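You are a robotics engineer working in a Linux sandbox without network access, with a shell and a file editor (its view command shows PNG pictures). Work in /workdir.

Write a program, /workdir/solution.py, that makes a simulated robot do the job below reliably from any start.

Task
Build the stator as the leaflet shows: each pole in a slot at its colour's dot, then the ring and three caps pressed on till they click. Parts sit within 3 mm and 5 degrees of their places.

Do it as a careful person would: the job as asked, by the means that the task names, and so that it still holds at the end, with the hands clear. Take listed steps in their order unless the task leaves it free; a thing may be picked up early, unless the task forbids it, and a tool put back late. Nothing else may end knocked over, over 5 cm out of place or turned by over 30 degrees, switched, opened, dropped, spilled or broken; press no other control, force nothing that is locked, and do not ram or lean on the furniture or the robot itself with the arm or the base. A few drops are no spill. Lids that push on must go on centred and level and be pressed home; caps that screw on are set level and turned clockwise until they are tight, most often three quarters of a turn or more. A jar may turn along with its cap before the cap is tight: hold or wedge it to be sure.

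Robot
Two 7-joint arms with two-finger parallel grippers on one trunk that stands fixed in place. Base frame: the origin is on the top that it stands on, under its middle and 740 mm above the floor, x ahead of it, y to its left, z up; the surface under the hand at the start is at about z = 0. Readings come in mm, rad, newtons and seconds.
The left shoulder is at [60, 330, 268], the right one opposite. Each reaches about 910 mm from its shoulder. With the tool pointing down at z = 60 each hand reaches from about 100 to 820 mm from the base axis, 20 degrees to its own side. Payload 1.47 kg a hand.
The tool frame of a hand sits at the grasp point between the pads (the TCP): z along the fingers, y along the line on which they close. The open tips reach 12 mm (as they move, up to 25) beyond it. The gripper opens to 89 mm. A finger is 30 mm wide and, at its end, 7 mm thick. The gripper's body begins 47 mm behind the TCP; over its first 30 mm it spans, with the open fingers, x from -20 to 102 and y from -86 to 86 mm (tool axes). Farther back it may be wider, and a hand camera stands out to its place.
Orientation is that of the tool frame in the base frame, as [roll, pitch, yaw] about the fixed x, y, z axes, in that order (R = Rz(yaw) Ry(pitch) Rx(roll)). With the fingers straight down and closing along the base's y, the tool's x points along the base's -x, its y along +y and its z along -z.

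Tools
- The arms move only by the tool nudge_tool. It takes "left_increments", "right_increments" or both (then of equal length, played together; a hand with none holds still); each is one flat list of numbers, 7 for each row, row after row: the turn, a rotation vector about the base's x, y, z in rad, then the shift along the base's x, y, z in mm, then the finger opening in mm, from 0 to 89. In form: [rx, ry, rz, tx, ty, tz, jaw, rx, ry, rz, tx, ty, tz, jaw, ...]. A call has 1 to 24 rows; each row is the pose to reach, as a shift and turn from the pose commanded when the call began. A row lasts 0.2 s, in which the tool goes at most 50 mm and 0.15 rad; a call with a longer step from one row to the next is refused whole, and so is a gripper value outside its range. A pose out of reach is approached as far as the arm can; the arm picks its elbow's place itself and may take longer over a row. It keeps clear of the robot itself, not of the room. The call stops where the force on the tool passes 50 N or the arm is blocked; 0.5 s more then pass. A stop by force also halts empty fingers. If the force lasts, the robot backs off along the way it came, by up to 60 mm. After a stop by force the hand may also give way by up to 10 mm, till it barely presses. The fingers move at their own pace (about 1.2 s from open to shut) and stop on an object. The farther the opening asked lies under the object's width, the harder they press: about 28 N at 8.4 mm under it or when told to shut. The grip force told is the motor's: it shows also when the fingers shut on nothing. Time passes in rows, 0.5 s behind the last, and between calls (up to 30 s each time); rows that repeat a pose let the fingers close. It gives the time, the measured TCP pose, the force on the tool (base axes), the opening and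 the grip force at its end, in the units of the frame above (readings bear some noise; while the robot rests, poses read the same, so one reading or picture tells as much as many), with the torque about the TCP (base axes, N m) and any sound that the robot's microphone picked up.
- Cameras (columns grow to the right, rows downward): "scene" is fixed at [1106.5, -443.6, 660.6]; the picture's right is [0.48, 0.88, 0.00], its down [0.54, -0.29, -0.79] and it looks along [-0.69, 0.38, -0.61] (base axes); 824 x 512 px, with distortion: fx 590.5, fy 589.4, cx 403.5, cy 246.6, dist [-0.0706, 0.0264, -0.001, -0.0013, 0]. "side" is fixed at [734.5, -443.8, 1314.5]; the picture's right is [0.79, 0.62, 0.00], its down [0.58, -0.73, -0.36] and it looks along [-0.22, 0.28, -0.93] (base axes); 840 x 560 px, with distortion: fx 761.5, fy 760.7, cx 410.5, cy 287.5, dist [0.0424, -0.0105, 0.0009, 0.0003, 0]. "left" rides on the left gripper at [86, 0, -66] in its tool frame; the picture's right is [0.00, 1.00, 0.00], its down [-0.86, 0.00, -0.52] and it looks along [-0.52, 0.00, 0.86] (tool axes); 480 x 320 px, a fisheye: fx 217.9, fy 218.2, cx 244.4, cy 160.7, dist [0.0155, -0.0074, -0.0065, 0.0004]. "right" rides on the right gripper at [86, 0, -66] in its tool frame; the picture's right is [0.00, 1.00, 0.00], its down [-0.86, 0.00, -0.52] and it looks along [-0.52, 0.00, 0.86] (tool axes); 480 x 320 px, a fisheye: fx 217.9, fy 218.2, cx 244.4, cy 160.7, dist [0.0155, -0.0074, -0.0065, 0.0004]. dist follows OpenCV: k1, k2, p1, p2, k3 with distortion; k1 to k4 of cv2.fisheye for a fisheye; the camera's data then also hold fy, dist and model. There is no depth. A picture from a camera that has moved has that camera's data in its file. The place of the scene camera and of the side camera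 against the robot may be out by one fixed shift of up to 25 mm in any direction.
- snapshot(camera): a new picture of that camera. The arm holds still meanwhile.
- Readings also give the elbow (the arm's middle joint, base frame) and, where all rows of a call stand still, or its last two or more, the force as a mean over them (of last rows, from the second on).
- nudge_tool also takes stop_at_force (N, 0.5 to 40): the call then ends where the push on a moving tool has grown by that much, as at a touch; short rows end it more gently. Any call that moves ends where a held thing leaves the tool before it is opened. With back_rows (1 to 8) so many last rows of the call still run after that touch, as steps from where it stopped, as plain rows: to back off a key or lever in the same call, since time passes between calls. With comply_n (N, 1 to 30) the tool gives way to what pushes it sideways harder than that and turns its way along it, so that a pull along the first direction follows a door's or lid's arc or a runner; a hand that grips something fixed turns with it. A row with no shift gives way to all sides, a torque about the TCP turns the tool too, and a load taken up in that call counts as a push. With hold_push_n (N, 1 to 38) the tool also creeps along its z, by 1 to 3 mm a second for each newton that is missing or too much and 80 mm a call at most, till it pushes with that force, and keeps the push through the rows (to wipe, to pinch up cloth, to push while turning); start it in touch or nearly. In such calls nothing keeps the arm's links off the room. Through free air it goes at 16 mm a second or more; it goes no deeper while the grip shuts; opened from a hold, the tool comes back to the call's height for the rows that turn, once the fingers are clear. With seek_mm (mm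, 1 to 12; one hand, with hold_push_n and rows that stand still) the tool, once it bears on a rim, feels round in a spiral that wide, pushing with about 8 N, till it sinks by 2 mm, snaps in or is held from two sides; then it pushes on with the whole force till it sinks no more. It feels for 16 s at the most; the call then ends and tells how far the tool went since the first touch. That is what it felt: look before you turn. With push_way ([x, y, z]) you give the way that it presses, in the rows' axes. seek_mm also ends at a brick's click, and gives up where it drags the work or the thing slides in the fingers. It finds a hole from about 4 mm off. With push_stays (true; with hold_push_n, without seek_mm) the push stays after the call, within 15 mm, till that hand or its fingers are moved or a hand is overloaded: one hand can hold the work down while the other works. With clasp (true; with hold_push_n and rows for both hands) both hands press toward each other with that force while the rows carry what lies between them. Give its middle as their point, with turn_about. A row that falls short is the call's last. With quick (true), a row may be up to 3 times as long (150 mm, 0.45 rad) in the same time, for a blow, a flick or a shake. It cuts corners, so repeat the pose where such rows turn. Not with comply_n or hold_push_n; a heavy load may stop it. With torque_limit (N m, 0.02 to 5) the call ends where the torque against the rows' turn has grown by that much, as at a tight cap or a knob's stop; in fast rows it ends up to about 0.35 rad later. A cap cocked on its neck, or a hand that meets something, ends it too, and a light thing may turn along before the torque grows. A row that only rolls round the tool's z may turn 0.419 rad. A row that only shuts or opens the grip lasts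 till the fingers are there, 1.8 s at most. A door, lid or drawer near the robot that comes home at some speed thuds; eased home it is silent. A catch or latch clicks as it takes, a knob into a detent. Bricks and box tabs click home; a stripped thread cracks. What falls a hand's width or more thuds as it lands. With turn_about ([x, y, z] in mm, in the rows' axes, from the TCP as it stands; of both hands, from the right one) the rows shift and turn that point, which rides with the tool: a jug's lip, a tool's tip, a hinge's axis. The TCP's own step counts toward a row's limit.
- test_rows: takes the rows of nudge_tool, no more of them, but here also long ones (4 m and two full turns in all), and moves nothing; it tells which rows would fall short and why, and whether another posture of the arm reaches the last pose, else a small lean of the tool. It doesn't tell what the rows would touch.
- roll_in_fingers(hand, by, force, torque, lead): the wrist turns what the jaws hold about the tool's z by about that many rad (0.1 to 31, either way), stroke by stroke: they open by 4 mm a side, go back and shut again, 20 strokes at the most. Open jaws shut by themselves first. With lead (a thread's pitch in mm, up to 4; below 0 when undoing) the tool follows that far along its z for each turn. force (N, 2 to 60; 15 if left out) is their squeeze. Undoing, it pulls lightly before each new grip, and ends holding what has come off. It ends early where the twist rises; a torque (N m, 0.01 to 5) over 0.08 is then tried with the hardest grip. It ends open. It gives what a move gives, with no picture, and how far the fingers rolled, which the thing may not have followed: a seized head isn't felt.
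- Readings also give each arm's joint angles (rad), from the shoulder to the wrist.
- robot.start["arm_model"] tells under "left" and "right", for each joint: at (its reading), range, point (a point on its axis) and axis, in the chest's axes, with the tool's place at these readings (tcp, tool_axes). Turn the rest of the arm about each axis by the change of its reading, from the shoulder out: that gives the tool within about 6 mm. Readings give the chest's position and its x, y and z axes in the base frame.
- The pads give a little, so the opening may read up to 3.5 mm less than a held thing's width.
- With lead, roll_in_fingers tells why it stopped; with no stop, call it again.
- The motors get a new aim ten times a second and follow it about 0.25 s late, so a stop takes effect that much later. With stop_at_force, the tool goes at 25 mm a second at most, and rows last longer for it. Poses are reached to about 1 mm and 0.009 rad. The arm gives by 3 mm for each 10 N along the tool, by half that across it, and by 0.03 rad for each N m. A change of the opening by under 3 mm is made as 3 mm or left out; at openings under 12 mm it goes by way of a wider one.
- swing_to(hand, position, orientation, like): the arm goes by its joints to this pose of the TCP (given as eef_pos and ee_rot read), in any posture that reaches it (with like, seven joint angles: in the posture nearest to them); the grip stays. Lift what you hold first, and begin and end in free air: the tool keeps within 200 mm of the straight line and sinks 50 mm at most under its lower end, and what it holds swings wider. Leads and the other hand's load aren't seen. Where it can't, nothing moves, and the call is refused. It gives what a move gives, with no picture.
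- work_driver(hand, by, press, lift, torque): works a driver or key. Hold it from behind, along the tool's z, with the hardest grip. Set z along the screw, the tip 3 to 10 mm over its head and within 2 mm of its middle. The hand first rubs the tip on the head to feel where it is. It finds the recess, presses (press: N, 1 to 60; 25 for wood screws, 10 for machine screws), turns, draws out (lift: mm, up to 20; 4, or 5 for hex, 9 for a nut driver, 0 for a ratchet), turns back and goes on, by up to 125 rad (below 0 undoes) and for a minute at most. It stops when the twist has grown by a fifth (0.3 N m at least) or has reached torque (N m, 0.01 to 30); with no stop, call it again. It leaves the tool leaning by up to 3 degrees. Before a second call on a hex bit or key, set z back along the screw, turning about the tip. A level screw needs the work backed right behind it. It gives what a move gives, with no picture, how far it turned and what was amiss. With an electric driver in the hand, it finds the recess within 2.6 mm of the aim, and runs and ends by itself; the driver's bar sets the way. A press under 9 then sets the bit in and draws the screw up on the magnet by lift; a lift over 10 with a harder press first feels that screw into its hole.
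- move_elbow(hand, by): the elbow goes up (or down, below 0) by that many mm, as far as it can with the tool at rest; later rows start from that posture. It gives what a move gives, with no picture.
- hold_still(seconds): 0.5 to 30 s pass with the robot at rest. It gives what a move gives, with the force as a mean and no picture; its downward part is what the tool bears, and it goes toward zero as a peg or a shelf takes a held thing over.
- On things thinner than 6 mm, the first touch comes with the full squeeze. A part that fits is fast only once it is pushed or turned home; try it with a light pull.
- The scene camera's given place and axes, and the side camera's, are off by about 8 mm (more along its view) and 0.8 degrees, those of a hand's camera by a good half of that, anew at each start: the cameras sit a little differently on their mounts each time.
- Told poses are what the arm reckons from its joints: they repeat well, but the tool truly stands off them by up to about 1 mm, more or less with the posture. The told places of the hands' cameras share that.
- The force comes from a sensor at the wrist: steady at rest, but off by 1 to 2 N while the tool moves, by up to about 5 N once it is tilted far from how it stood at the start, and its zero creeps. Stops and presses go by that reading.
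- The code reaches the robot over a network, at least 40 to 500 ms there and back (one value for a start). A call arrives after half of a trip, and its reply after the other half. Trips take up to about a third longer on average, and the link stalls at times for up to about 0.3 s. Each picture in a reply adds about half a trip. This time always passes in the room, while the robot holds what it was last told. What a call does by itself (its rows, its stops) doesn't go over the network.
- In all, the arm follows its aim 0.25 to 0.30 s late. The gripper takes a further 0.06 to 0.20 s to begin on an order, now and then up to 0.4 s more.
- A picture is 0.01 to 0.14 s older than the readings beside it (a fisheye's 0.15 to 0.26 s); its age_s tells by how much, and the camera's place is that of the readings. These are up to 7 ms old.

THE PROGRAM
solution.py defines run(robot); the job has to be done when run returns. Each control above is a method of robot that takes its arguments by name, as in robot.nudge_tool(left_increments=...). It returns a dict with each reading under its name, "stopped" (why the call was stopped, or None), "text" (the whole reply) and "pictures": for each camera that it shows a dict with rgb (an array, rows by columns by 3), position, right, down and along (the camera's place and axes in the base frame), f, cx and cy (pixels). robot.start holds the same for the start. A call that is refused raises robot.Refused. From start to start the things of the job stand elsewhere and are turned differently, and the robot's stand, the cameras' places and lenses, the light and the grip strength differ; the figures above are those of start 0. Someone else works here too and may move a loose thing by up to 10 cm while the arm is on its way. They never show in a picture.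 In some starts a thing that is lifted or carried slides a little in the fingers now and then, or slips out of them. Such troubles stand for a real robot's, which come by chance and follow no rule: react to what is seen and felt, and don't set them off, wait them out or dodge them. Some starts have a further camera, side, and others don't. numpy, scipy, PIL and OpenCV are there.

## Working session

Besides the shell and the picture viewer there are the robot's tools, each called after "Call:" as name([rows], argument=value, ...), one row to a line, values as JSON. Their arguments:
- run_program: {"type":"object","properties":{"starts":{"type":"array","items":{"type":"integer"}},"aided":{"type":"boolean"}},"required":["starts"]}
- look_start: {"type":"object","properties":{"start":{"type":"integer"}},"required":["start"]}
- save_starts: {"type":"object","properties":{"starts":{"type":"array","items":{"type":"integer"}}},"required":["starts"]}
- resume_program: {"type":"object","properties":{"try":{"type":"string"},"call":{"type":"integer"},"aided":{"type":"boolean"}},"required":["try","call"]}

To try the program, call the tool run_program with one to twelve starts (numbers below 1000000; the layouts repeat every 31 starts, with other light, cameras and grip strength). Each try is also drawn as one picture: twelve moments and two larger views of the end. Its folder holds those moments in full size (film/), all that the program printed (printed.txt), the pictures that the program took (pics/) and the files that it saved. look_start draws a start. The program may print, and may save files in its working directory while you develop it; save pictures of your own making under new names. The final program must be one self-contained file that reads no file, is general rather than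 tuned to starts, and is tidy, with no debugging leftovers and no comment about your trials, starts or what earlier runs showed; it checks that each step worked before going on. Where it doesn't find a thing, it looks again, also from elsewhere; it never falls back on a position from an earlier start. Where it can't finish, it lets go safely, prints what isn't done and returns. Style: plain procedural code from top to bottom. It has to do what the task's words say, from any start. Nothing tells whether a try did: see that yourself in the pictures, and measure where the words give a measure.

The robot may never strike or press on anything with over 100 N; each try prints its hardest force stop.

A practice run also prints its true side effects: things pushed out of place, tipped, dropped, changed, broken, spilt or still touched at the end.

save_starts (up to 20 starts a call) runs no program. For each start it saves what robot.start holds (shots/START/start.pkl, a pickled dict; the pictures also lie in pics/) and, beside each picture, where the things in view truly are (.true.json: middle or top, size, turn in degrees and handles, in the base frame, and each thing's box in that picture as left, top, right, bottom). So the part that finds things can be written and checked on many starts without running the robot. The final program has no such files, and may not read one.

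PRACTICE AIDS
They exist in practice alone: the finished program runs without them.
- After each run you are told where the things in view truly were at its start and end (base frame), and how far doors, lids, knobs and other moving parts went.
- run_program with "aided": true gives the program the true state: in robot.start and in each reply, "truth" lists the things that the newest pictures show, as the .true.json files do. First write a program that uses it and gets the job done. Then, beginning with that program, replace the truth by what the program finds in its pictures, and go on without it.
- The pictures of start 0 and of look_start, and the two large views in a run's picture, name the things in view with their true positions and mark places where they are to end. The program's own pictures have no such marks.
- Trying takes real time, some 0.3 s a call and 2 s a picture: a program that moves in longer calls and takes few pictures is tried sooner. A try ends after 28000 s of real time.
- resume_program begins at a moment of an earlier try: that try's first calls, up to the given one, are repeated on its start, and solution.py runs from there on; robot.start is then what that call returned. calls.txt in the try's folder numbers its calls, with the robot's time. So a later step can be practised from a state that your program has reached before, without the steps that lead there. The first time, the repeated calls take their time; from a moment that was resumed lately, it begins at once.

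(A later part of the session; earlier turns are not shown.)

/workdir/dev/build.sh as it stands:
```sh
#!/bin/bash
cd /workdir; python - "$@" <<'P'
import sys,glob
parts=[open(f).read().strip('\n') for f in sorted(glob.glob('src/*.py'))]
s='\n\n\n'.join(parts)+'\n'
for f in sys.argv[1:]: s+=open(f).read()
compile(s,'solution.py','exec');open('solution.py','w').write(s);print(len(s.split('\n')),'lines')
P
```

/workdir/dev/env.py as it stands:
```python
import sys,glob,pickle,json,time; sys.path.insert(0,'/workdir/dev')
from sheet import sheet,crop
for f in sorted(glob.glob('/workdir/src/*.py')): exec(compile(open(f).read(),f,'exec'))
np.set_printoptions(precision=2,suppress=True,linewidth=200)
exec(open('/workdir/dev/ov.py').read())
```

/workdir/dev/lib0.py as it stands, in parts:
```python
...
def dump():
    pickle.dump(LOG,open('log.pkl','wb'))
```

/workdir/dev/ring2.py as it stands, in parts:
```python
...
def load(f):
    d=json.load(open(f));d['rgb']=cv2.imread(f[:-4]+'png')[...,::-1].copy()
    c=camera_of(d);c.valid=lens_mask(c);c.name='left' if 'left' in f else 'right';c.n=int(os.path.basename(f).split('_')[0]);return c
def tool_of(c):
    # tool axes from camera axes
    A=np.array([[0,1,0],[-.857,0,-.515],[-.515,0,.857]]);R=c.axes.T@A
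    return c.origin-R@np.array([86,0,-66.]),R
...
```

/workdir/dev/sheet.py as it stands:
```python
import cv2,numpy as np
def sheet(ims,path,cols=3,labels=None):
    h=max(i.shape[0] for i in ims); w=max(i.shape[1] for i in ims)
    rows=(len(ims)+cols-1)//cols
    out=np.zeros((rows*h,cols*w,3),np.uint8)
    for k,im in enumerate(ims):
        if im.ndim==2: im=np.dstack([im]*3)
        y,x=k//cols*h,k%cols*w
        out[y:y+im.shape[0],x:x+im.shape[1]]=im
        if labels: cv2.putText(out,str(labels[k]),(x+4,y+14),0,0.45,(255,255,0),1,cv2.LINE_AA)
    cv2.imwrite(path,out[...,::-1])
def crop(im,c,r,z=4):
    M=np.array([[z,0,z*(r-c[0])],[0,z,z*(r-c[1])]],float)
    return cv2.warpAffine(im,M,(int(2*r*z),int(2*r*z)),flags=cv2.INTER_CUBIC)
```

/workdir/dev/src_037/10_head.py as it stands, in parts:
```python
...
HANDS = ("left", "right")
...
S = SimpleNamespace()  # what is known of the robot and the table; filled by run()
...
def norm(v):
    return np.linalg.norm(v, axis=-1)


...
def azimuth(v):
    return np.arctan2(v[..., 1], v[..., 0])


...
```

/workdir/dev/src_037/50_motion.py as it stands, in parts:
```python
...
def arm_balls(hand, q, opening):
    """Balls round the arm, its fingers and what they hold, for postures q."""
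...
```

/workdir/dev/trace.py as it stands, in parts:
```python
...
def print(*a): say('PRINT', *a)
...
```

Call:
run_program(starts=[1022,1028], aided=true)

```text
start 1022: the program ran to its end; ended at 996 s after 598 calls; force stops 0; side effects: none; picture: runs/038_start1022/film.png
truly, at the start (base frame, mm): stator carrier middle [376.0, -209.0, 32.0], turned 44.0 degrees; red stator pole middle [177.0, -271.0, 19.0], turned -131.0 degrees; yellow stator pole middle [513.0, -450.0, 19.0], turned -161.0 degrees; blue stator pole middle [221.0, -117.0, 19.0], turned 122.0 degrees; red stator pole middle [447.0, -102.0, 19.0], turned -97.0 degrees; yellow stator pole middle [347.0, 6.0, 19.0], turned 159.0 degrees; blue stator pole middle [502.0, -273.0, 19.0], turned 175.0 degrees; red stator pole middle [176.0, 8.0, 19.0], turned -125.0 degrees; yellow stator pole middle [431.0, -25.0, 19.0], turned 3.0 degrees; blue stator pole middle [527.0, -172.0, 19.0], turned -15.0 degrees; connection ring middle [238.0, 89.0, 14.0], turned 6.0 degrees; masking cap middle [673.0, -336.0, 9.0], turned -60.0 degrees; masking cap middle [771.0, -341.0, 9.0], turned 34.0 degrees; masking cap middle [612.0, -364.0, 9.0], turned -168.0 degrees; stator leaflet middle [563.0, 54.0, 133.0], turned -42.0 degrees
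truly, at the end (base frame, mm): stator carrier middle [376.0, -211.0, 32.0], turned 44.0 degrees; red stator pole middle [336.0, -221.0, 31.0], turned -166.0 degrees; yellow stator pole middle [359.0, -173.0, 31.0], turned 115.0 degrees; blue stator pole middle [339.0, -193.0, 31.0], turned 154.0 degrees; red stator pole middle [405.0, -241.0, 31.0], turned -44.0 degrees; yellow stator pole middle [351.0, -245.0, 31.0], turned -126.0 degrees; blue stator pole middle [378.0, -253.0, 31.0], turned -87.0 degrees; red stator pole middle [388.0, -172.0, 31.0], turned 74.0 degrees; yellow stator pole middle [418.0, -216.0, 31.0], turned -7.0 degrees; blue stator pole middle [410.0, -188.0, 31.0], turned 34.0 degrees; connection ring middle [376.0, -211.0, 57.0], turned 44.0 degrees; masking cap middle [363.0, -198.0, 70.0], turned 78.0 degrees; masking cap middle [371.0, -230.0, 70.0], turned 8.0 degrees; masking cap middle [394.0, -207.0, 70.0], turned -22.0 degrees; stator leaflet middle [563.0, 54.0, 133.0], turned -42.0 degrees
calls 598 pics 103 cpu 116 3 prints;  595 PRINT The stator is built.

start 1028: the program ran to its end; ended at 1425 s after 909 calls; force stops 0; side effects: none; picture: runs/038_start1028/film.png
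truly, at the start (base frame, mm): stator carrier middle [281.0, 307.0, 32.0], turned -88.0 degrees; red stator pole middle [146.0, 428.0, 19.0], turned -160.0 degrees; yellow stator pole middle [344.0, 91.0, 19.0], turned 132.0 degrees; blue stator pole middle [333.0, 510.0, 19.0], turned -28.0 degrees; red stator pole middle [455.0, 295.0, 19.0], turned -173.0 degrees; yellow stator pole middle [490.0, 382.0, 19.0], turned 61.0 degrees; blue stator pole middle [290.0, 160.0, 19.0], turned 67.0 degrees; red stator pole middle [196.0, 504.0, 19.0], turned 133.0 degrees; yellow stator pole middle [406.0, 423.0, 19.0], turned -177.0 degrees; blue stator pole middle [385.0, 178.0, 19.0], turned -28.0 degrees; connection ring middle [460.0, 549.0, 14.0], turned 132.0 degrees; masking cap middle [247.0, 72.0, 9.0], turned 17.0 degrees; masking cap middle [420.0, -79.0, 9.0], turned 81.0 degrees; masking cap middle [436.0, 116.0, 9.0], turned -63.0 degrees; blue stator bench bin middle [705.0, -120.0, 50.0], turned -88.0 degrees; stator leaflet middle [643.0, 398.0, 133.0], turned -90.0 degrees
truly, at the end (base frame, mm): stator carrier middle [280.0, 307.0, 32.0], turned -88.0 degrees; red stator pole middle [238.0, 306.0, 31.0], turned -178.0 degrees; yellow stator pole middle [249.0, 279.0, 31.0], turned -137.0 degrees; blue stator pole middle [247.0, 333.0, 31.0], turned 142.0 degrees; red stator pole middle [302.0, 271.0, 31.0], turned -58.0 degrees; yellow stator pole middle [271.0, 347.0, 31.0], turned 102.0 degrees; blue stator pole middle [274.0, 266.0, 31.0], turned -98.0 degrees; red stator pole middle [299.0, 343.0, 31.0], turned 62.0 degrees; yellow stator pole middle [319.0, 293.0, 31.0], turned -18.0 degrees; blue stator pole middle [318.0, 322.0, 31.0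], turned 22.0 degrees; connection ring middle [280.0, 307.0, 57.0], turned -88.0 degrees; masking cap middle [299.0, 307.0, 70.0], turned -30.0 degrees; masking cap middle [270.0, 323.0, 70.0], turned -114.0 degrees; masking cap middle [271.0, 290.0, 70.0], turned -44.0 degrees; stator leaflet middle [643.0, 398.0, 133.0], turned -90.0 degrees
calls 909 pics 125 cpu 145 4 prints;  905 PRINT The stator is built.
```

```bash
cd /workdir && dev/build.sh && cat > dev/pics.py <<'E'
exec(open('dev/ring2.py').read().split('def setup')[0])
run,t0,t1=sys.argv[1],float(sys.argv[2]),float(sys.argv[3])
calls=[l.split() for l in open(f'runs/{run}/calls.txt')]
snaps=[(int(c[0]),float(c[1])) for c in calls if c[3]=='snapshot']
js=sorted([f for f in glob.glob(f'runs/{run}/pics/*.json') if 'true' not in f and not os.path.basename(f).startswith('000')],key=lambda f:int(os.path.basename(f).split('_')[0]))
print(len(snaps),len(js));ims=[];lab=[];prev=0
for (n,t),f in zip(snaps,js):
    if t0<=t<=t1:
        c=load(f);p,R=tool_of(c);name=os.path.basename(f)[:-5]
        print(n,t,name,''.join({'swing_to':'S','nudge_tool':'n','hold_still':'.'}.get(x[3],'') for x in calls[prev:n]),p.round().tolist(),f'yaw {np.degrees(azimuth(R[:,0])):.0f} tilt {np.degrees(np.arcsin(R[2,0])):.0f}' if 'left' in name or 'right' in name else '')
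        ims.append(cv2.resize(np.uint8(255*(c.rgb/255)**.75),(300,200),interpolation=cv2.INTER_AREA));lab.append(f'{n} {t:.0f}s')
    prev=n
sheet(ims[:48],'view/a.png',6,lab)
E
python dev/pics.py 037_start1022 600 1480
```

```text
1948 lines
178 178
339 605.4 382_right S. [529.0, -171.0, 161.0] yaw 76 tilt 0
341 607.4 384_right n [530.0, -172.0, 102.0] yaw 75 tilt -0
350 619.5 393_right nnnnnSS. [412.0, -184.0, 160.0] yaw 125 tilt -0
352 623.0 395_right n [416.0, -181.0, 104.0] yaw 127 tilt -0
369 649.3 413_left nnnnnnnnnnnnSSS. [217.0, -118.0, 161.0] yaw -119 tilt -0
373 656.6 417_left nS. [220.0, -115.0, 160.0] yaw -148 tilt -0
375 658.6 419_left n [220.0, -115.0, 102.0] yaw -148 tilt -0
383 670.3 427_left nnnnSS. [342.0, -189.0, 161.0] yaw -113 tilt -0
385 673.8 430_left n [342.0, -189.0, 104.0] yaw -113 tilt -0
398 710.0 444_scene nnnnnnnnnnnn [734.0, -816.0, 536.0] 
399 710.7 445_side  [341.0, -498.0, 900.0] 
404 719.3 450_right nSS. [570.0, -270.0, 231.0] yaw -87 tilt 0
408 724.5 454_right SS. [390.0, -90.0, 230.0] yaw -32 tilt -0
414 735.9 460_left nSSS. [210.0, -269.0, 230.0] yaw 52 tilt 0
419 742.5 465_left SSS. [210.0, -89.0, 231.0] yaw -28 tilt -0
422 746.0 468_right S. [390.0, -450.0, 230.0] yaw 36 tilt 0
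425 749.1 472_right S. [571.0, -449.0, 230.0] yaw 12 tilt -0
449 777.3 500_right SSSSSSSSSSSSSSSSSSSSSS. [390.0, -630.0, 231.0] yaw -145 tilt -0
453 782.5 504_right SS. [662.0, -104.0, 231.0] yaw 8 tilt 40
459 790.2 511_right SSSS. [696.0, -296.0, 230.0] yaw -154 tilt -0
463 794.3 515_right SS. [696.0, -476.0, 231.0] yaw -154 tilt -0
466 799.5 518_left S. [411.0, 118.0, 231.0] yaw -136 tilt -0
477 818.3 529_right SSSSSSSSS. [-150.0, -89.0, 230.0] yaw 104 tilt -0
484 832.0 537_right SSSSS. [571.0, -628.0, 230.0] yaw 7 tilt -0
495 847.5 548_left SSSSSSSSS. [-150.0, 91.0, 231.0] yaw 135 tilt -0
507 864.9 560_right SSSSSSSSSS. [360.0, 365.0, 231.0] yaw 71 tilt 40
514 875.3 568_left SSSSS. [312.0, -166.0, 161.0] yaw -110 tilt -0
519 887.3 573_right SSS. [783.0, -242.0, 160.0] yaw -20 tilt 40
522 894.4 576_right S. [782.0, -235.0, 160.0] yaw -24 tilt 40
525 908.4 579_right S. [784.0, -231.0, 160.0] yaw -26 tilt 40
528 916.2 582_right S. [776.0, -235.0, 160.0] yaw -21 tilt 40
531 930.6 586_right S. [772.0, -242.0, 160.0] yaw -15 tilt 40
534 937.7 589_right S. [759.0, -220.0, 160.0] yaw -17 tilt 40
535 948.9 590_scene  [734.0, -816.0, 536.0] 
536 949.8 591_side  [341.0, -498.0, 900.0] 
540 955.9 595_right SS. [571.0, -270.0, 230.0] yaw -64 tilt -0
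543 959.7 598_left S. [390.0, -89.0, 231.0] yaw -45 tilt -0
548 968.1 603_left SSS. [210.0, -269.0, 231.0] yaw 45 tilt 0
553 975.2 608_left SSS. [210.0, -90.0, 230.0] yaw -15 tilt 0
556 980.6 611_right S. [390.0, -450.0, 230.0] yaw 124 tilt 0
559 984.6 614_right S. [570.0, -449.0, 230.0] yaw 82 tilt 0
563 988.7 618_right SS. [707.0, -227.0, 230.0] yaw 134 tilt -0
588 1020.5 648_right SSSSSSSSSSSSSSSSSSSSSSS. [570.0, -630.0, 230.0] yaw -34 tilt -0
592 1026.4 652_right SS. [390.0, -629.0, 230.0] yaw 98 tilt 0
602 1047.7 662_right SSSSSSSS. [678.0, -146.0, 230.0] yaw 38 tilt 40
609 1056.5 670_right SSSSS. [696.0, -422.0, 230.0] yaw 154 tilt 0
612 1061.2 673_left S. [416.0, 113.0, 230.0] yaw -134 tilt -0
630 1096.9 691_right SSSSSSSSSSSSSSSS. [241.0, 365.0, 231.0] yaw 110 tilt 40
640 1112.2 702_left SSSSSSSS. [-150.0, 90.0, 231.0] yaw -100 tilt -0
647 1123.2 709_right SSSSS. [360.0, 365.0, 230.0] yaw 71 tilt 40
652 1130.5 714_right SSS. [424.0, -128.0, 161.0] yaw -72 tilt -0
655 1138.2 717_right S. [477.0, -201.0, 161.0] yaw -39 tilt -0
656 1138.5 718_scene  [734.0, -816.0, 536.0] 
657 1139.2 719_side  [341.0, -498.0, 900.0] 
660 1144.0 722_right S. [390.0, -90.0, 231.0] yaw -65 tilt -0
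669 1160.6 731_left SSSSSSS. [210.0, -268.0, 230.0] yaw 50 tilt 0
674 1167.2 736_left SSS. [210.0, -89.0, 231.0] yaw 52 tilt -0
677 1170.7 739_right S. [391.0, -450.0, 230.0] yaw -32 tilt -0
681 1174.9 743_right SS. [571.0, -269.0, 230.0] yaw 11 tilt 0
693 1191.2 755_right SSSSSSSSSS. [210.0, -450.0, 231.0] yaw -156 tilt -0
704 1204.2 767_right SSSSSSSSS. [570.0, -449.0, 231.0] yaw 22 tilt -0
707 1207.6 770_right S. [696.0, -162.0, 231.0] yaw 53 tilt 40
711 1212.2 774_right SS. [709.0, -405.0, 230.0] yaw 132 tilt -0
714 1215.0 777_right S. [701.0, -234.0, 231.0] yaw 144 tilt -0
717 1218.5 780_right S. [570.0, -630.0, 230.0] yaw 44 tilt 0
720 1222.0 783_right S. [390.0, -629.0, 230.0] yaw 88 tilt -0
728 1236.3 791_left SSSSSS. [367.0, 185.0, 231.0] yaw -157 tilt -0
740 1258.5 803_right SSSSSSSSSS. [-149.0, -90.0, 231.0] yaw 143 tilt 0
754 1278.5 818_left SSSSSSSSSSSS. [-150.0, 91.0, 231.0] yaw -158 tilt -0
767 1313.1 831_right SSSSSSSSSSS. [412.0, -167.0, 160.0] yaw 52 tilt -0
771 1317.5 835_right SS. [342.0, -176.0, 160.0] yaw 142 tilt -0
777 1325.2 841_left SSSS. [351.0, -246.0, 161.0] yaw -127 tilt -0
782 1332.2 847_right SSS. [421.0, -237.0, 161.0] yaw -37 tilt -0
792 1353.2 857_right nSnnnnnS. [429.0, -187.0, 160.0] yaw 22 tilt 0
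795 1357.0 860_right S. [364.0, -160.0, 160.0] yaw 112 tilt -0
801 1366.3 866_left SSSS. [335.0, -224.0, 161.0] yaw -158 tilt -0
807 1374.8 872_right SSSS. [400.0, -253.0, 160.0] yaw -68 tilt -0
811 1381.7 876_right SS. [789.0, -324.0, 160.0] yaw 53 tilt 40
815 1390.3 880_right SS. [504.0, -268.0, 160.0] yaw 36 tilt 0
825 1407.7 891_right nSS.SSSS. [503.0, -273.0, 160.0] yaw -46 tilt -0
828 1415.1 894_right S. [501.0, -272.0, 160.0] yaw -95 tilt -0
830 1417.2 896_right n [501.0, -272.0, 102.0] yaw -95 tilt -0
838 1428.7 904_right nnnnSS. [388.0, -249.0, 160.0] yaw 7 tilt -0
840 1432.2 906_right n [388.0, -249.0, 104.0] yaw 7 tilt -0
861 1462.5 927_right nnnnnnnnnnnnnSSSSSS. [414.0, -167.0, 160.0] yaw 52 tilt -0
866 1468.0 932_right SSS. [342.0, -175.0, 160.0] yaw 142 tilt -0
873 1476.6 940_left SSSSS. [351.0, -246.0, 160.0] yaw -128 tilt -0
```

View /workdir/view/a.png

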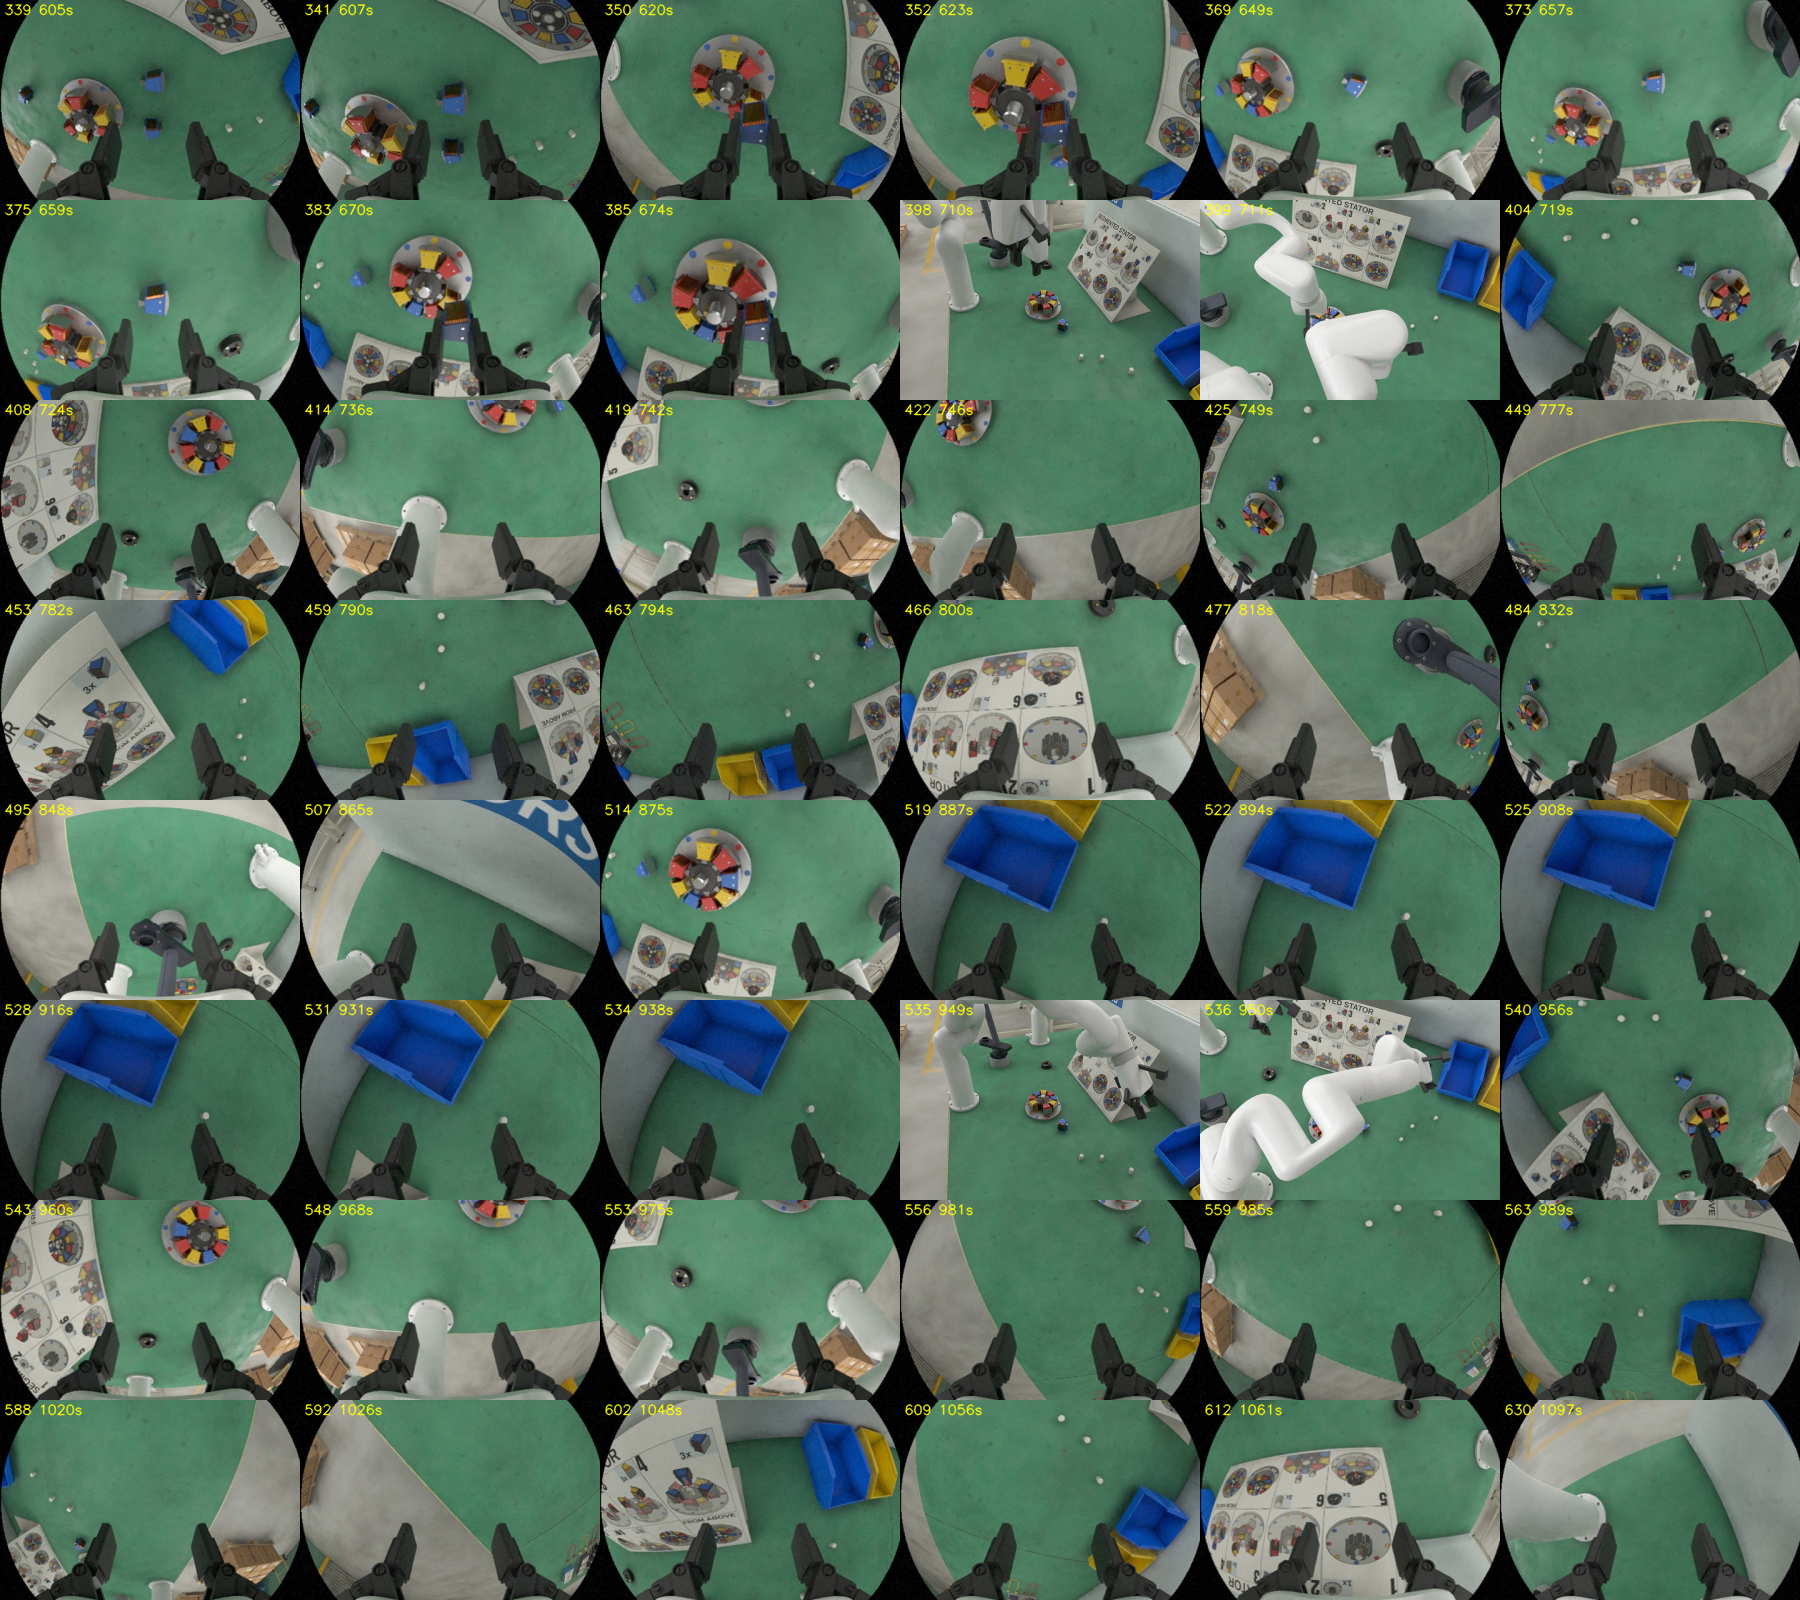

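```bash
cd /workdir && grep -h -B4 -A2 PRINT runs/038_start1022/trace.txt | cut -c1-190; echo; grep -h PRINT runs/038_start1028/trace.txt | cut -c1-190; grep -h "another posture" runs/0[23]*/trace.txt runs/03[467]*/printed.txt | wc -l; python dev/pics.py 037_start1022 500 610
```

```text
 282    . nudge {'hold_push_n': 8, 'seek_mm': 2} [ 350.2 -243.3   75.2] [-0.1, -1.0, 0.4] 23.7 472.8  it sank and bears again, ['the left : [-0.8, 0.4, -16.0]']
 289 install -> ==== yellow 6 clock 482.7 cpu 66
 296 match_part -> blue [ 502.3 -271.2   19. ] y175.0 up1.0 mis0.16 mk0.0 li1.03 blue[502, -273, 19]y175t0
 296 pick_up right cost 3.4 index 1 tilt 0>0 [ 0.  -1.1 37.5]
 299 PRINT blue pole: the right arm has taken another posture than was asked; trying again.
 302 PRINT blue pole: the right arm has taken another posture than was asked; trying again.
 307 match_part -> blue [ 220.8 -115.9   19. ] y122.0 up1.0 mis0.07 mk0.0 li1.07 blue[221, -117, 19]y122t0
 307 pick_up left cost 3.2 index 4 tilt 0>0 [ 0.  -1.1 37.5]
--
 581 locate_carrier -> True [375.65, -209.98] -6.37 stat[376, -211, 32]y44t0
 583 locate_carrier -> True [375.63, -210.56] -6.37 stat[376, -211, 32]y44t0
 587    . nudge {'hold_push_n': 16} [ 370.6 -229.7   91.2] [-3.9, 8.6, 15.7] 12.7 976.6  ['heard: snap']
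 595 install -> ==== cap 2 clock 990.1 cpu 118
 595 PRINT The stator is built.

 407 PRINT blue pole: stopped in row 7 (right hand): the held thing left the tool; the commanded pose is now the measured one; trying again.
 521 PRINT blue pole: the part does not go in; trying again.
 587 PRINT blue pole: stopped (left hand): the held thing left the tool; the commanded pose is now the measured one; trying again.
 905 PRINT The stator is built.
31
178 178
287 504.4 327_left nS. [345.0, 7.0, 161.0] yaw -111 tilt -0
289 506.3 329_left n [346.0, 8.0, 102.0] yaw -111 tilt -0
297 517.8 337_left nnnnSS. [352.0, -243.0, 160.0] yaw -35 tilt -0
299 521.2 339_left n [352.0, -243.0, 104.0] yaw -35 tilt -0
317 559.7 358_right nnnnnnnnnnnnnSSS. [506.0, -259.0, 160.0] yaw -7 tilt -0
324 573.7 366_right nSS.S. [502.0, -272.0, 160.0] yaw 7 tilt -0
330 584.2 372_right SS.S. [502.0, -272.0, 161.0] yaw 100 tilt -0
336 598.0 378_right SS.S. [532.0, -172.0, 160.0] yaw -29 tilt -0
339 605.4 382_right S. [529.0, -171.0, 161.0] yaw 76 tilt 0
341 607.4 384_right n [530.0, -172.0, 102.0] yaw 75 tilt -0
```

```bash
cd /workdir && python dev/pics.py 037_start1028 370 600
```

```text
144 144
259 393.5 294_left nnnnnnnnnnnnSSSSSSSS. [401.0, 423.0, 160.0] yaw -14 tilt 0
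264 404.1 300_left nSS. [403.0, 422.0, 160.0] yaw 92 tilt -0
266 406.2 302_left n [403.0, 422.0, 102.0] yaw 93 tilt -0
281 425.6 318_left nnnnnSSSSSSSS. [321.0, 292.0, 161.0] yaw -108 tilt -0
283 429.1 320_left n [320.0, 292.0, 105.0] yaw -108 tilt -0
307 480.5 346_left nnnnnnnnnnnnnSSSSSSSSS. [491.0, 382.0, 160.0] yaw 50 tilt -0
311 489.5 350_left nS. [489.0, 382.0, 161.0] yaw 151 tilt -0
313 491.5 352_left n [490.0, 382.0, 102.0] yaw 151 tilt -0
328 510.8 368_left nnnnSSSSSSSSS. [271.0, 349.0, 161.0] yaw -168 tilt -0
330 514.3 370_left n [270.0, 348.0, 105.0] yaw -168 tilt -0
344 535.8 385_right nnnnnnnnnnnS. [344.0, 96.0, 160.0] yaw 84 tilt -0
348 544.1 389_right nS. [343.0, 93.0, 160.0] yaw 42 tilt -0
350 546.2 391_right n [343.0, 93.0, 102.0] yaw 41 tilt -0
366 567.6 408_right nnnnSSSSSSSSSS. [247.0, 278.0, 160.0] yaw 132 tilt -0
368 571.0 410_right n [247.0, 278.0, 104.0] yaw 132 tilt -0
```

View /workdir/view/a.png

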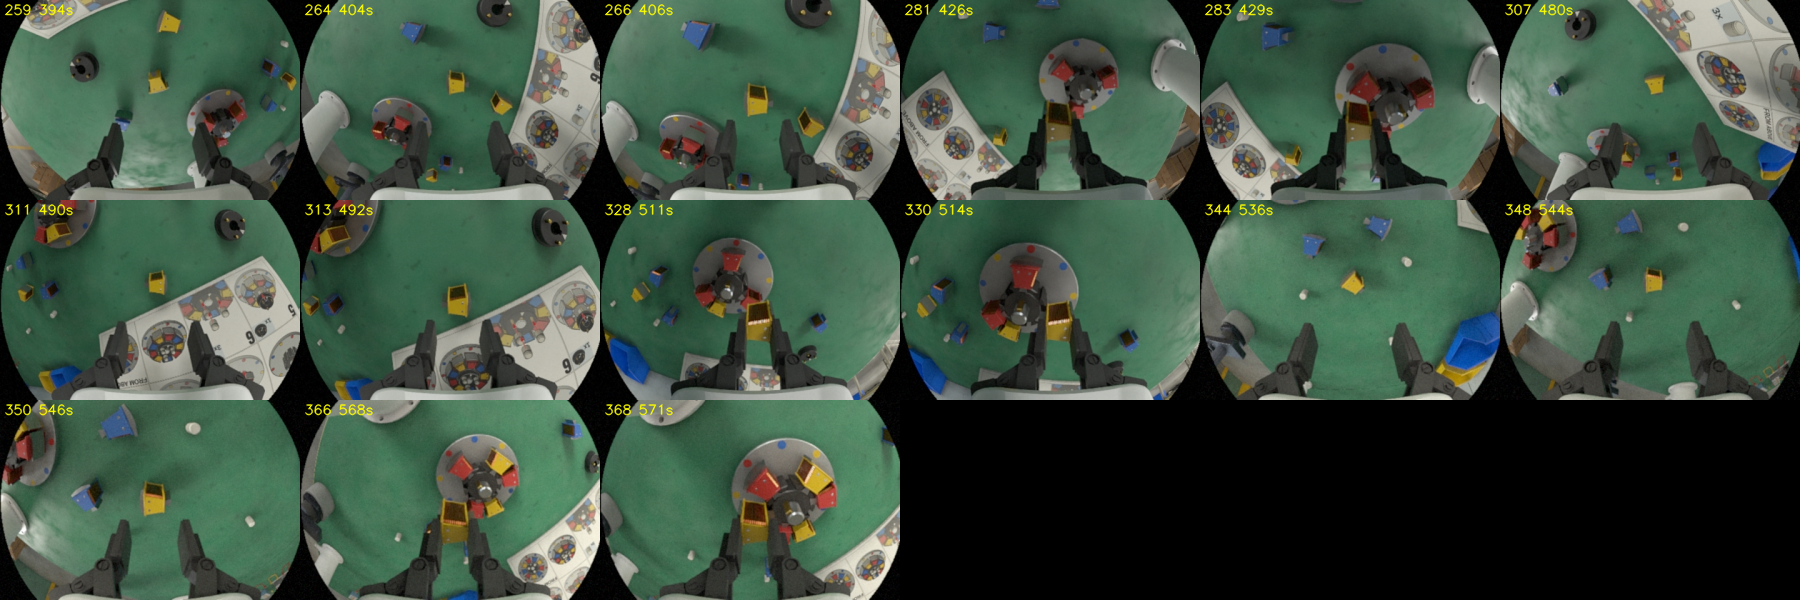

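```bash
cd /workdir && cat > dev/post1.py <<'E'
exec(open('dev/env.py').read())
S.held=dict.fromkeys(HANDS)
N=0;rows=[]
for run in sorted(glob.glob('runs/0[23]*')):
    try: C=pickle.load(open(run+'/calls.pkl','rb'))
    except Exception: continue
    prev=None
    for n,name,k,aim,r in C:
        if name=='swing_to' and prev is not None and 'like' in k:
            h=k['hand'];q=np.array(k['like']);got=np.array(r[h+'_joint angles']);was=np.array(prev[h+'_joint angles'])
            d=norm(arm_balls(h,got,60)-arm_balls(h,q,60)).max();N+=1;rows.append((d,run,n,h,was,q,got,r['clock']-prev['clock']))
        prev=r
D=np.array([r[0] for r in rows]);print(N,[(t,(D>t).sum()) for t in (5,10,20,30,50,100)])
for d,run,n,h,was,q,got,dt in rows:
    if d>50: print(run[5:],n,h[0],f'{d:.0f} {dt:.1f}s was',was,'ask',q,'got',got)
pickle.dump(rows,open('dev/swings.pkl','wb'))
E
python dev/post1.py | cut -c1-230; python - <<'E'
import cv2,glob,numpy as np
f=sorted(glob.glob('/workdir/runs/037_start1028/film/*.png'));ims=[cv2.imread(x) for x in f];print(ims[0].shape)
a=np.float32(cv2.cvtColor(ims[0],cv2.COLOR_BGR2GRAY))
h,w=a.shape;win=np.s_[int(.45*h):int(.68*h),int(.13*w):int(.3*w)]
for x,im in zip(f,ims): print(x[-14:],np.round(cv2.phaseCorrelate(a[win].copy(),np.float32(cv2.cvtColor(im,cv2.COLOR_BGR2GRAY))[win].copy())[0],2))
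E
```

```text
22520 [(5, np.int64(8628)), (10, np.int64(3776)), (20, np.int64(534)), (30, np.int64(75)), (50, np.int64(26)), (100, np.int64(11))]
021_start17 567 r 110 1.9s was [-1.73  0.45  2.63  2.63 -0.27  0.93 -0.31] ask [-2.33  0.39  2.69  2.59 -0.21  0.91 -1.6 ] got [-1.95  0.43  2.58  2.61 -0.27  0.93 -0.93]
021_start23 825 l 85 1.9s was [-1.76 -1.15  1.55  1.28  0.89  0.78 -0.04] ask [-2.23 -1.46  1.92  0.91  1.18  0.42  0.1 ] got [-2.09 -1.37  1.82  1.01  1.07  0.53  0.08]
021_start27 631 l 117 1.3s was [ 0.53  0.65  1.6   1.19 -0.42  2.54  0.37] ask [ 0.63  1.05  2.22  0.89 -0.6   2.96  0.57] got [ 0.38  0.68  1.71  1.03 -0.5   2.71 -0.09]
021_start27 661 r 145 2.5s was [-1.59  1.02  1.86  1.19 -0.26  2.1  -0.95] ask [-1.14  1.03  2.4   1.48 -0.32  2.48 -1.88] got [-1.66  0.64  2.3   1.52 -0.18  2.35 -2.45]
021_start27 873 l 102 3.0s was [ 1.9  -0.37 -0.55  2.04 -0.33  2.02 -1.53] ask [ 2.67 -0.74 -0.71  1.98 -0.55  2.4  -1.48] got [ 2.19 -0.45 -0.61  1.98 -0.41  2.15 -1.55]
021_start29 445 r 76 2.0s was [ 0.92  1.12  0.97  0.77 -0.84  1.52  0.72] ask [ 0.55  0.56  0.82  0.82 -0.76  1.56  1.1 ] got [ 0.58  0.64  0.85  0.85 -0.74  1.51  1.03]
021_start29 494 l 83 1.9s was [ 1.57  0.22 -0.8   1.57  0.42  1.06  1.82] ask [ 0.93  0.51 -0.31  1.57  0.45  1.25  0.98] got [ 1.09  0.41 -0.45  1.55  0.52  1.22  1.23]
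021_start3 3397 r 80 2.2s was [-0.57  1.04 -2.04  1.73  0.04  1.98  1.7 ] ask [-1.24  0.93 -2.33  1.88 -0.17  1.96  1.47] got [-0.96  0.72 -2.37  1.86 -0.31  2.02  1.71]
027_start10 82 r 59 1.8s was [-0.5   0.01  0.41  2.24 -0.    0.89 -0.64] ask [-1.43  0.02  1.34  2.24 -0.02  0.89 -0.98] got [-0.49  0.    0.41  2.24 -0.    0.89 -0.99]
027_start10 2067 l 104 1.8s was [-0.44 -0.6   0.7   2.04  0.76  1.32  1.64] ask [-0.13 -1.05  0.21  2.4   0.7   1.08  2.22] got [ 0.29 -1.01  0.03  2.43  0.33  0.91  2.51]
027_start10 2186 l 102 1.3s was [ 1.08 -0.74 -0.27  2.07  0.35  1.61 -0.19] ask [ 0.56 -1.05  0.3   2.02  0.13  1.68 -0.75] got [ 0.98 -0.96  0.21  2.03 -0.11  1.67 -0.46]
027_start10 2945 l 109 1.5s was [ 1.09 -0.62 -0.29  2.14  0.5   1.84 -0.58] ask [ 1.19 -1.01  0.18  2.16  0.84  1.78 -0.8 ] got [ 1.65 -0.97  0.05  2.2   0.61  1.54 -0.58]
027_start10 3027 l 52 1.7s was [1.16 0.03 0.26 1.94 0.2  1.64 1.54] ask [ 1.97 -0.   -0.56  1.98  0.39  1.52  1.71] got [1.15 0.   0.26 1.97 0.39 1.52 1.71]
027_start11 1222 l 183 1.9s was [ 0.59 -0.21  0.29  2.46  0.08  0.88 -0.06] ask [ 0.06 -0.48  0.09  2.7   0.05  0.92  1.22] got [ 0.3  -0.35  0.19  2.59  0.07  0.9   0.6 ]
031_start12 83 r 65 2.2s was [ 0.06  0.01 -0.04  2.24 -0.    0.89  0.8 ] ask [ 1.1   0.01 -1.09  2.24  0.01  0.89 -0.38] got [ 0.05  0.   -0.04  2.24 -0.    0.89 -0.36]
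031_start12 86 r 60 1.8s was [ 0.05  0.01 -0.04  2.25 -0.    0.89 -0.27] ask [-0.9   0.01  0.92  2.24 -0.01  0.89 -0.17] got [ 0.05  0.01 -0.04  2.25 -0.    0.89 -0.17]
031_start12 1861 l 88 2.3s was [-1.86 -0.9   0.19  1.95  0.79  2.59  1.62] ask [-1.57 -1.05  0.49  1.95  1.19  2.96  1.62] got [-1.22 -0.91  0.47  2.    1.17  2.67  1.83]
031_start12 2127 l 122 1.7s was [ 2.07 -0.77  0.41  2.16 -0.07  1.58 -1.45] ask [ 1.76 -1.03  0.87  1.81 -0.1   2.01 -1.08] got [ 2.15 -0.67  0.88  1.78 -0.32  2.1  -0.69]
031_start12 5184 l 56 2.2s was [ 1.77 -0.81  0.49  2.17  0.16  1.72 -0.58] ask [ 1.56 -1.05  0.73  1.81  0.16  2.28 -0.53] got [ 1.75 -0.92  0.73  1.81  0.12  2.25 -0.34]
031_start12 6880 l 97 1.3s was [ 0.39 -1.04  1.19  0.76  0.87  2.16  0.15] ask [ 0.42 -1.05  0.9   1.07  0.77  2.44 -0.23] got [ 0.66 -0.73  1.29  1.13  0.41  2.22  0.08]
031_start12 8011 r 78 1.5s was [ 2.57 -0.76 -0.32  2.24  0.13  1.67 -0.58] ask [ 2.87 -1.03 -0.61  1.97  0.26  2.19 -0.61] got [ 2.58 -0.87 -0.56  1.95  0.32  2.26 -0.87]
031_start12 8782 l 56 1.6s was [ 1.68 -0.8   0.53  2.27 -0.07  1.78 -0.84] ask [ 1.38 -1.05  0.81  2.02 -0.3   2.41 -0.95] got [ 1.54 -0.91  0.79  2.   -0.29  2.47 -0.73]
031_start12 11224 l 162 1.8s was [ 0.18  1.04  2.81  1.75 -0.95  2.75 -0.61] ask [ 0.42  1.38  2.54  1.45 -1.5   2.44 -0.77] got [-0.05  0.89  2.05  1.51 -0.88  1.87 -0.98]
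031_start5 4657 r 143 0.6s was [-2.51 -0.59 -2.53  1.46 -0.35  1.22  0.38] ask [-2.31 -0.82 -2.43  1.22 -0.52  1.28  0.4 ] got [-2.51 -0.58 -2.53  1.46 -0.35  1.22  0.38]
038_start1022 299 r 68 2.0s was [-0.03  0.    0.14  2.25 -0.    0.89  1.77] ask [-1.12  0.01  1.26  2.24 -0.01  0.89  1.8 ] got [-0.02  0.    0.15  2.24 -0.    0.9   1.79]
038_start1022 302 r 55 1.7s was [-0.02  0.01  0.15  2.24 -0.    0.9   1.87] ask [ 0.85  0.01 -0.72  2.24  0.01  0.89  1.95] got [-0.02  0.01  0.15  2.24 -0.    0.9   1.96]
(400, 640, 3)
film/00_0s.png [0. 0.]
ilm/01_52s.png [-0.06  0.07]
ilm/02_87s.png [-0.06  0.07]
lm/03_155s.png [-0.07  0.08]
lm/04_273s.png [-0.06  0.08]
lm/05_420s.png [-0.07  0.08]
lm/06_592s.png [-0.06  0.07]
lm/07_799s.png [-0.1  -0.56]
lm/08_958s.png [-0.02 -0.54]
m/09_1182s.png [-0.02 -0.55]
m/10_1381s.png [ 0.03 -0.47]
m/11_1650s.png [-0.1  -0.56]
```

```bash
cd /workdir && python dev/pics.py 037_start1028 590 830
```

```text
144 144
385 614.6 428_right nnnnnnnnnnnnnSS. [287.0, 163.0, 160.0] yaw 102 tilt -0
389 623.8 433_right nS. [290.0, 161.0, 160.0] yaw 158 tilt -0
391 625.8 435_right n [290.0, 161.0, 102.0] yaw 157 tilt -0
399 639.0 443_right nnnnSS. [273.0, 264.0, 161.0] yaw -8 tilt -0
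401 642.5 445_right n [270.0, 262.0, 103.0] yaw -9 tilt -0
419 682.8 464_left nnnnnnnnnnnnnSSS. [387.0, 176.0, 160.0] yaw -111 tilt -0
424 691.3 469_left nSS. [385.0, 177.0, 160.0] yaw -117 tilt -0
426 693.2 472_left n [384.0, 177.0, 102.0] yaw -117 tilt -0
444 718.6 490_left nnnnSSSSS.nSSSSS. [577.0, 206.0, 160.0] yaw -152 tilt -0
449 728.1 495_left SSS. [330.0, 506.0, 161.0] yaw -74 tilt -0
453 735.8 500_left nS. [333.0, 509.0, 161.0] yaw -118 tilt -0
455 737.8 502_left n [334.0, 508.0, 102.0] yaw -118 tilt -0
472 759.3 519_left nnnnSSSSSSSSSSS. [317.0, 319.0, 161.0] yaw -69 tilt -0
474 762.8 521_left n [311.0, 316.0, 105.0] yaw -71 tilt -0
487 798.7 535_scene nnnnnnnnnnnn [-26.0, 829.0, 553.0] 
488 799.7 536_side  [126.0, 110.0, 898.0] 
500 815.3 548_left nSSSSSSSSS. [390.0, 450.0, 231.0] yaw -43 tilt -0
512 828.3 560_left SSSSSSSSSS. [210.0, 450.0, 231.0] yaw 70 tilt 0
```

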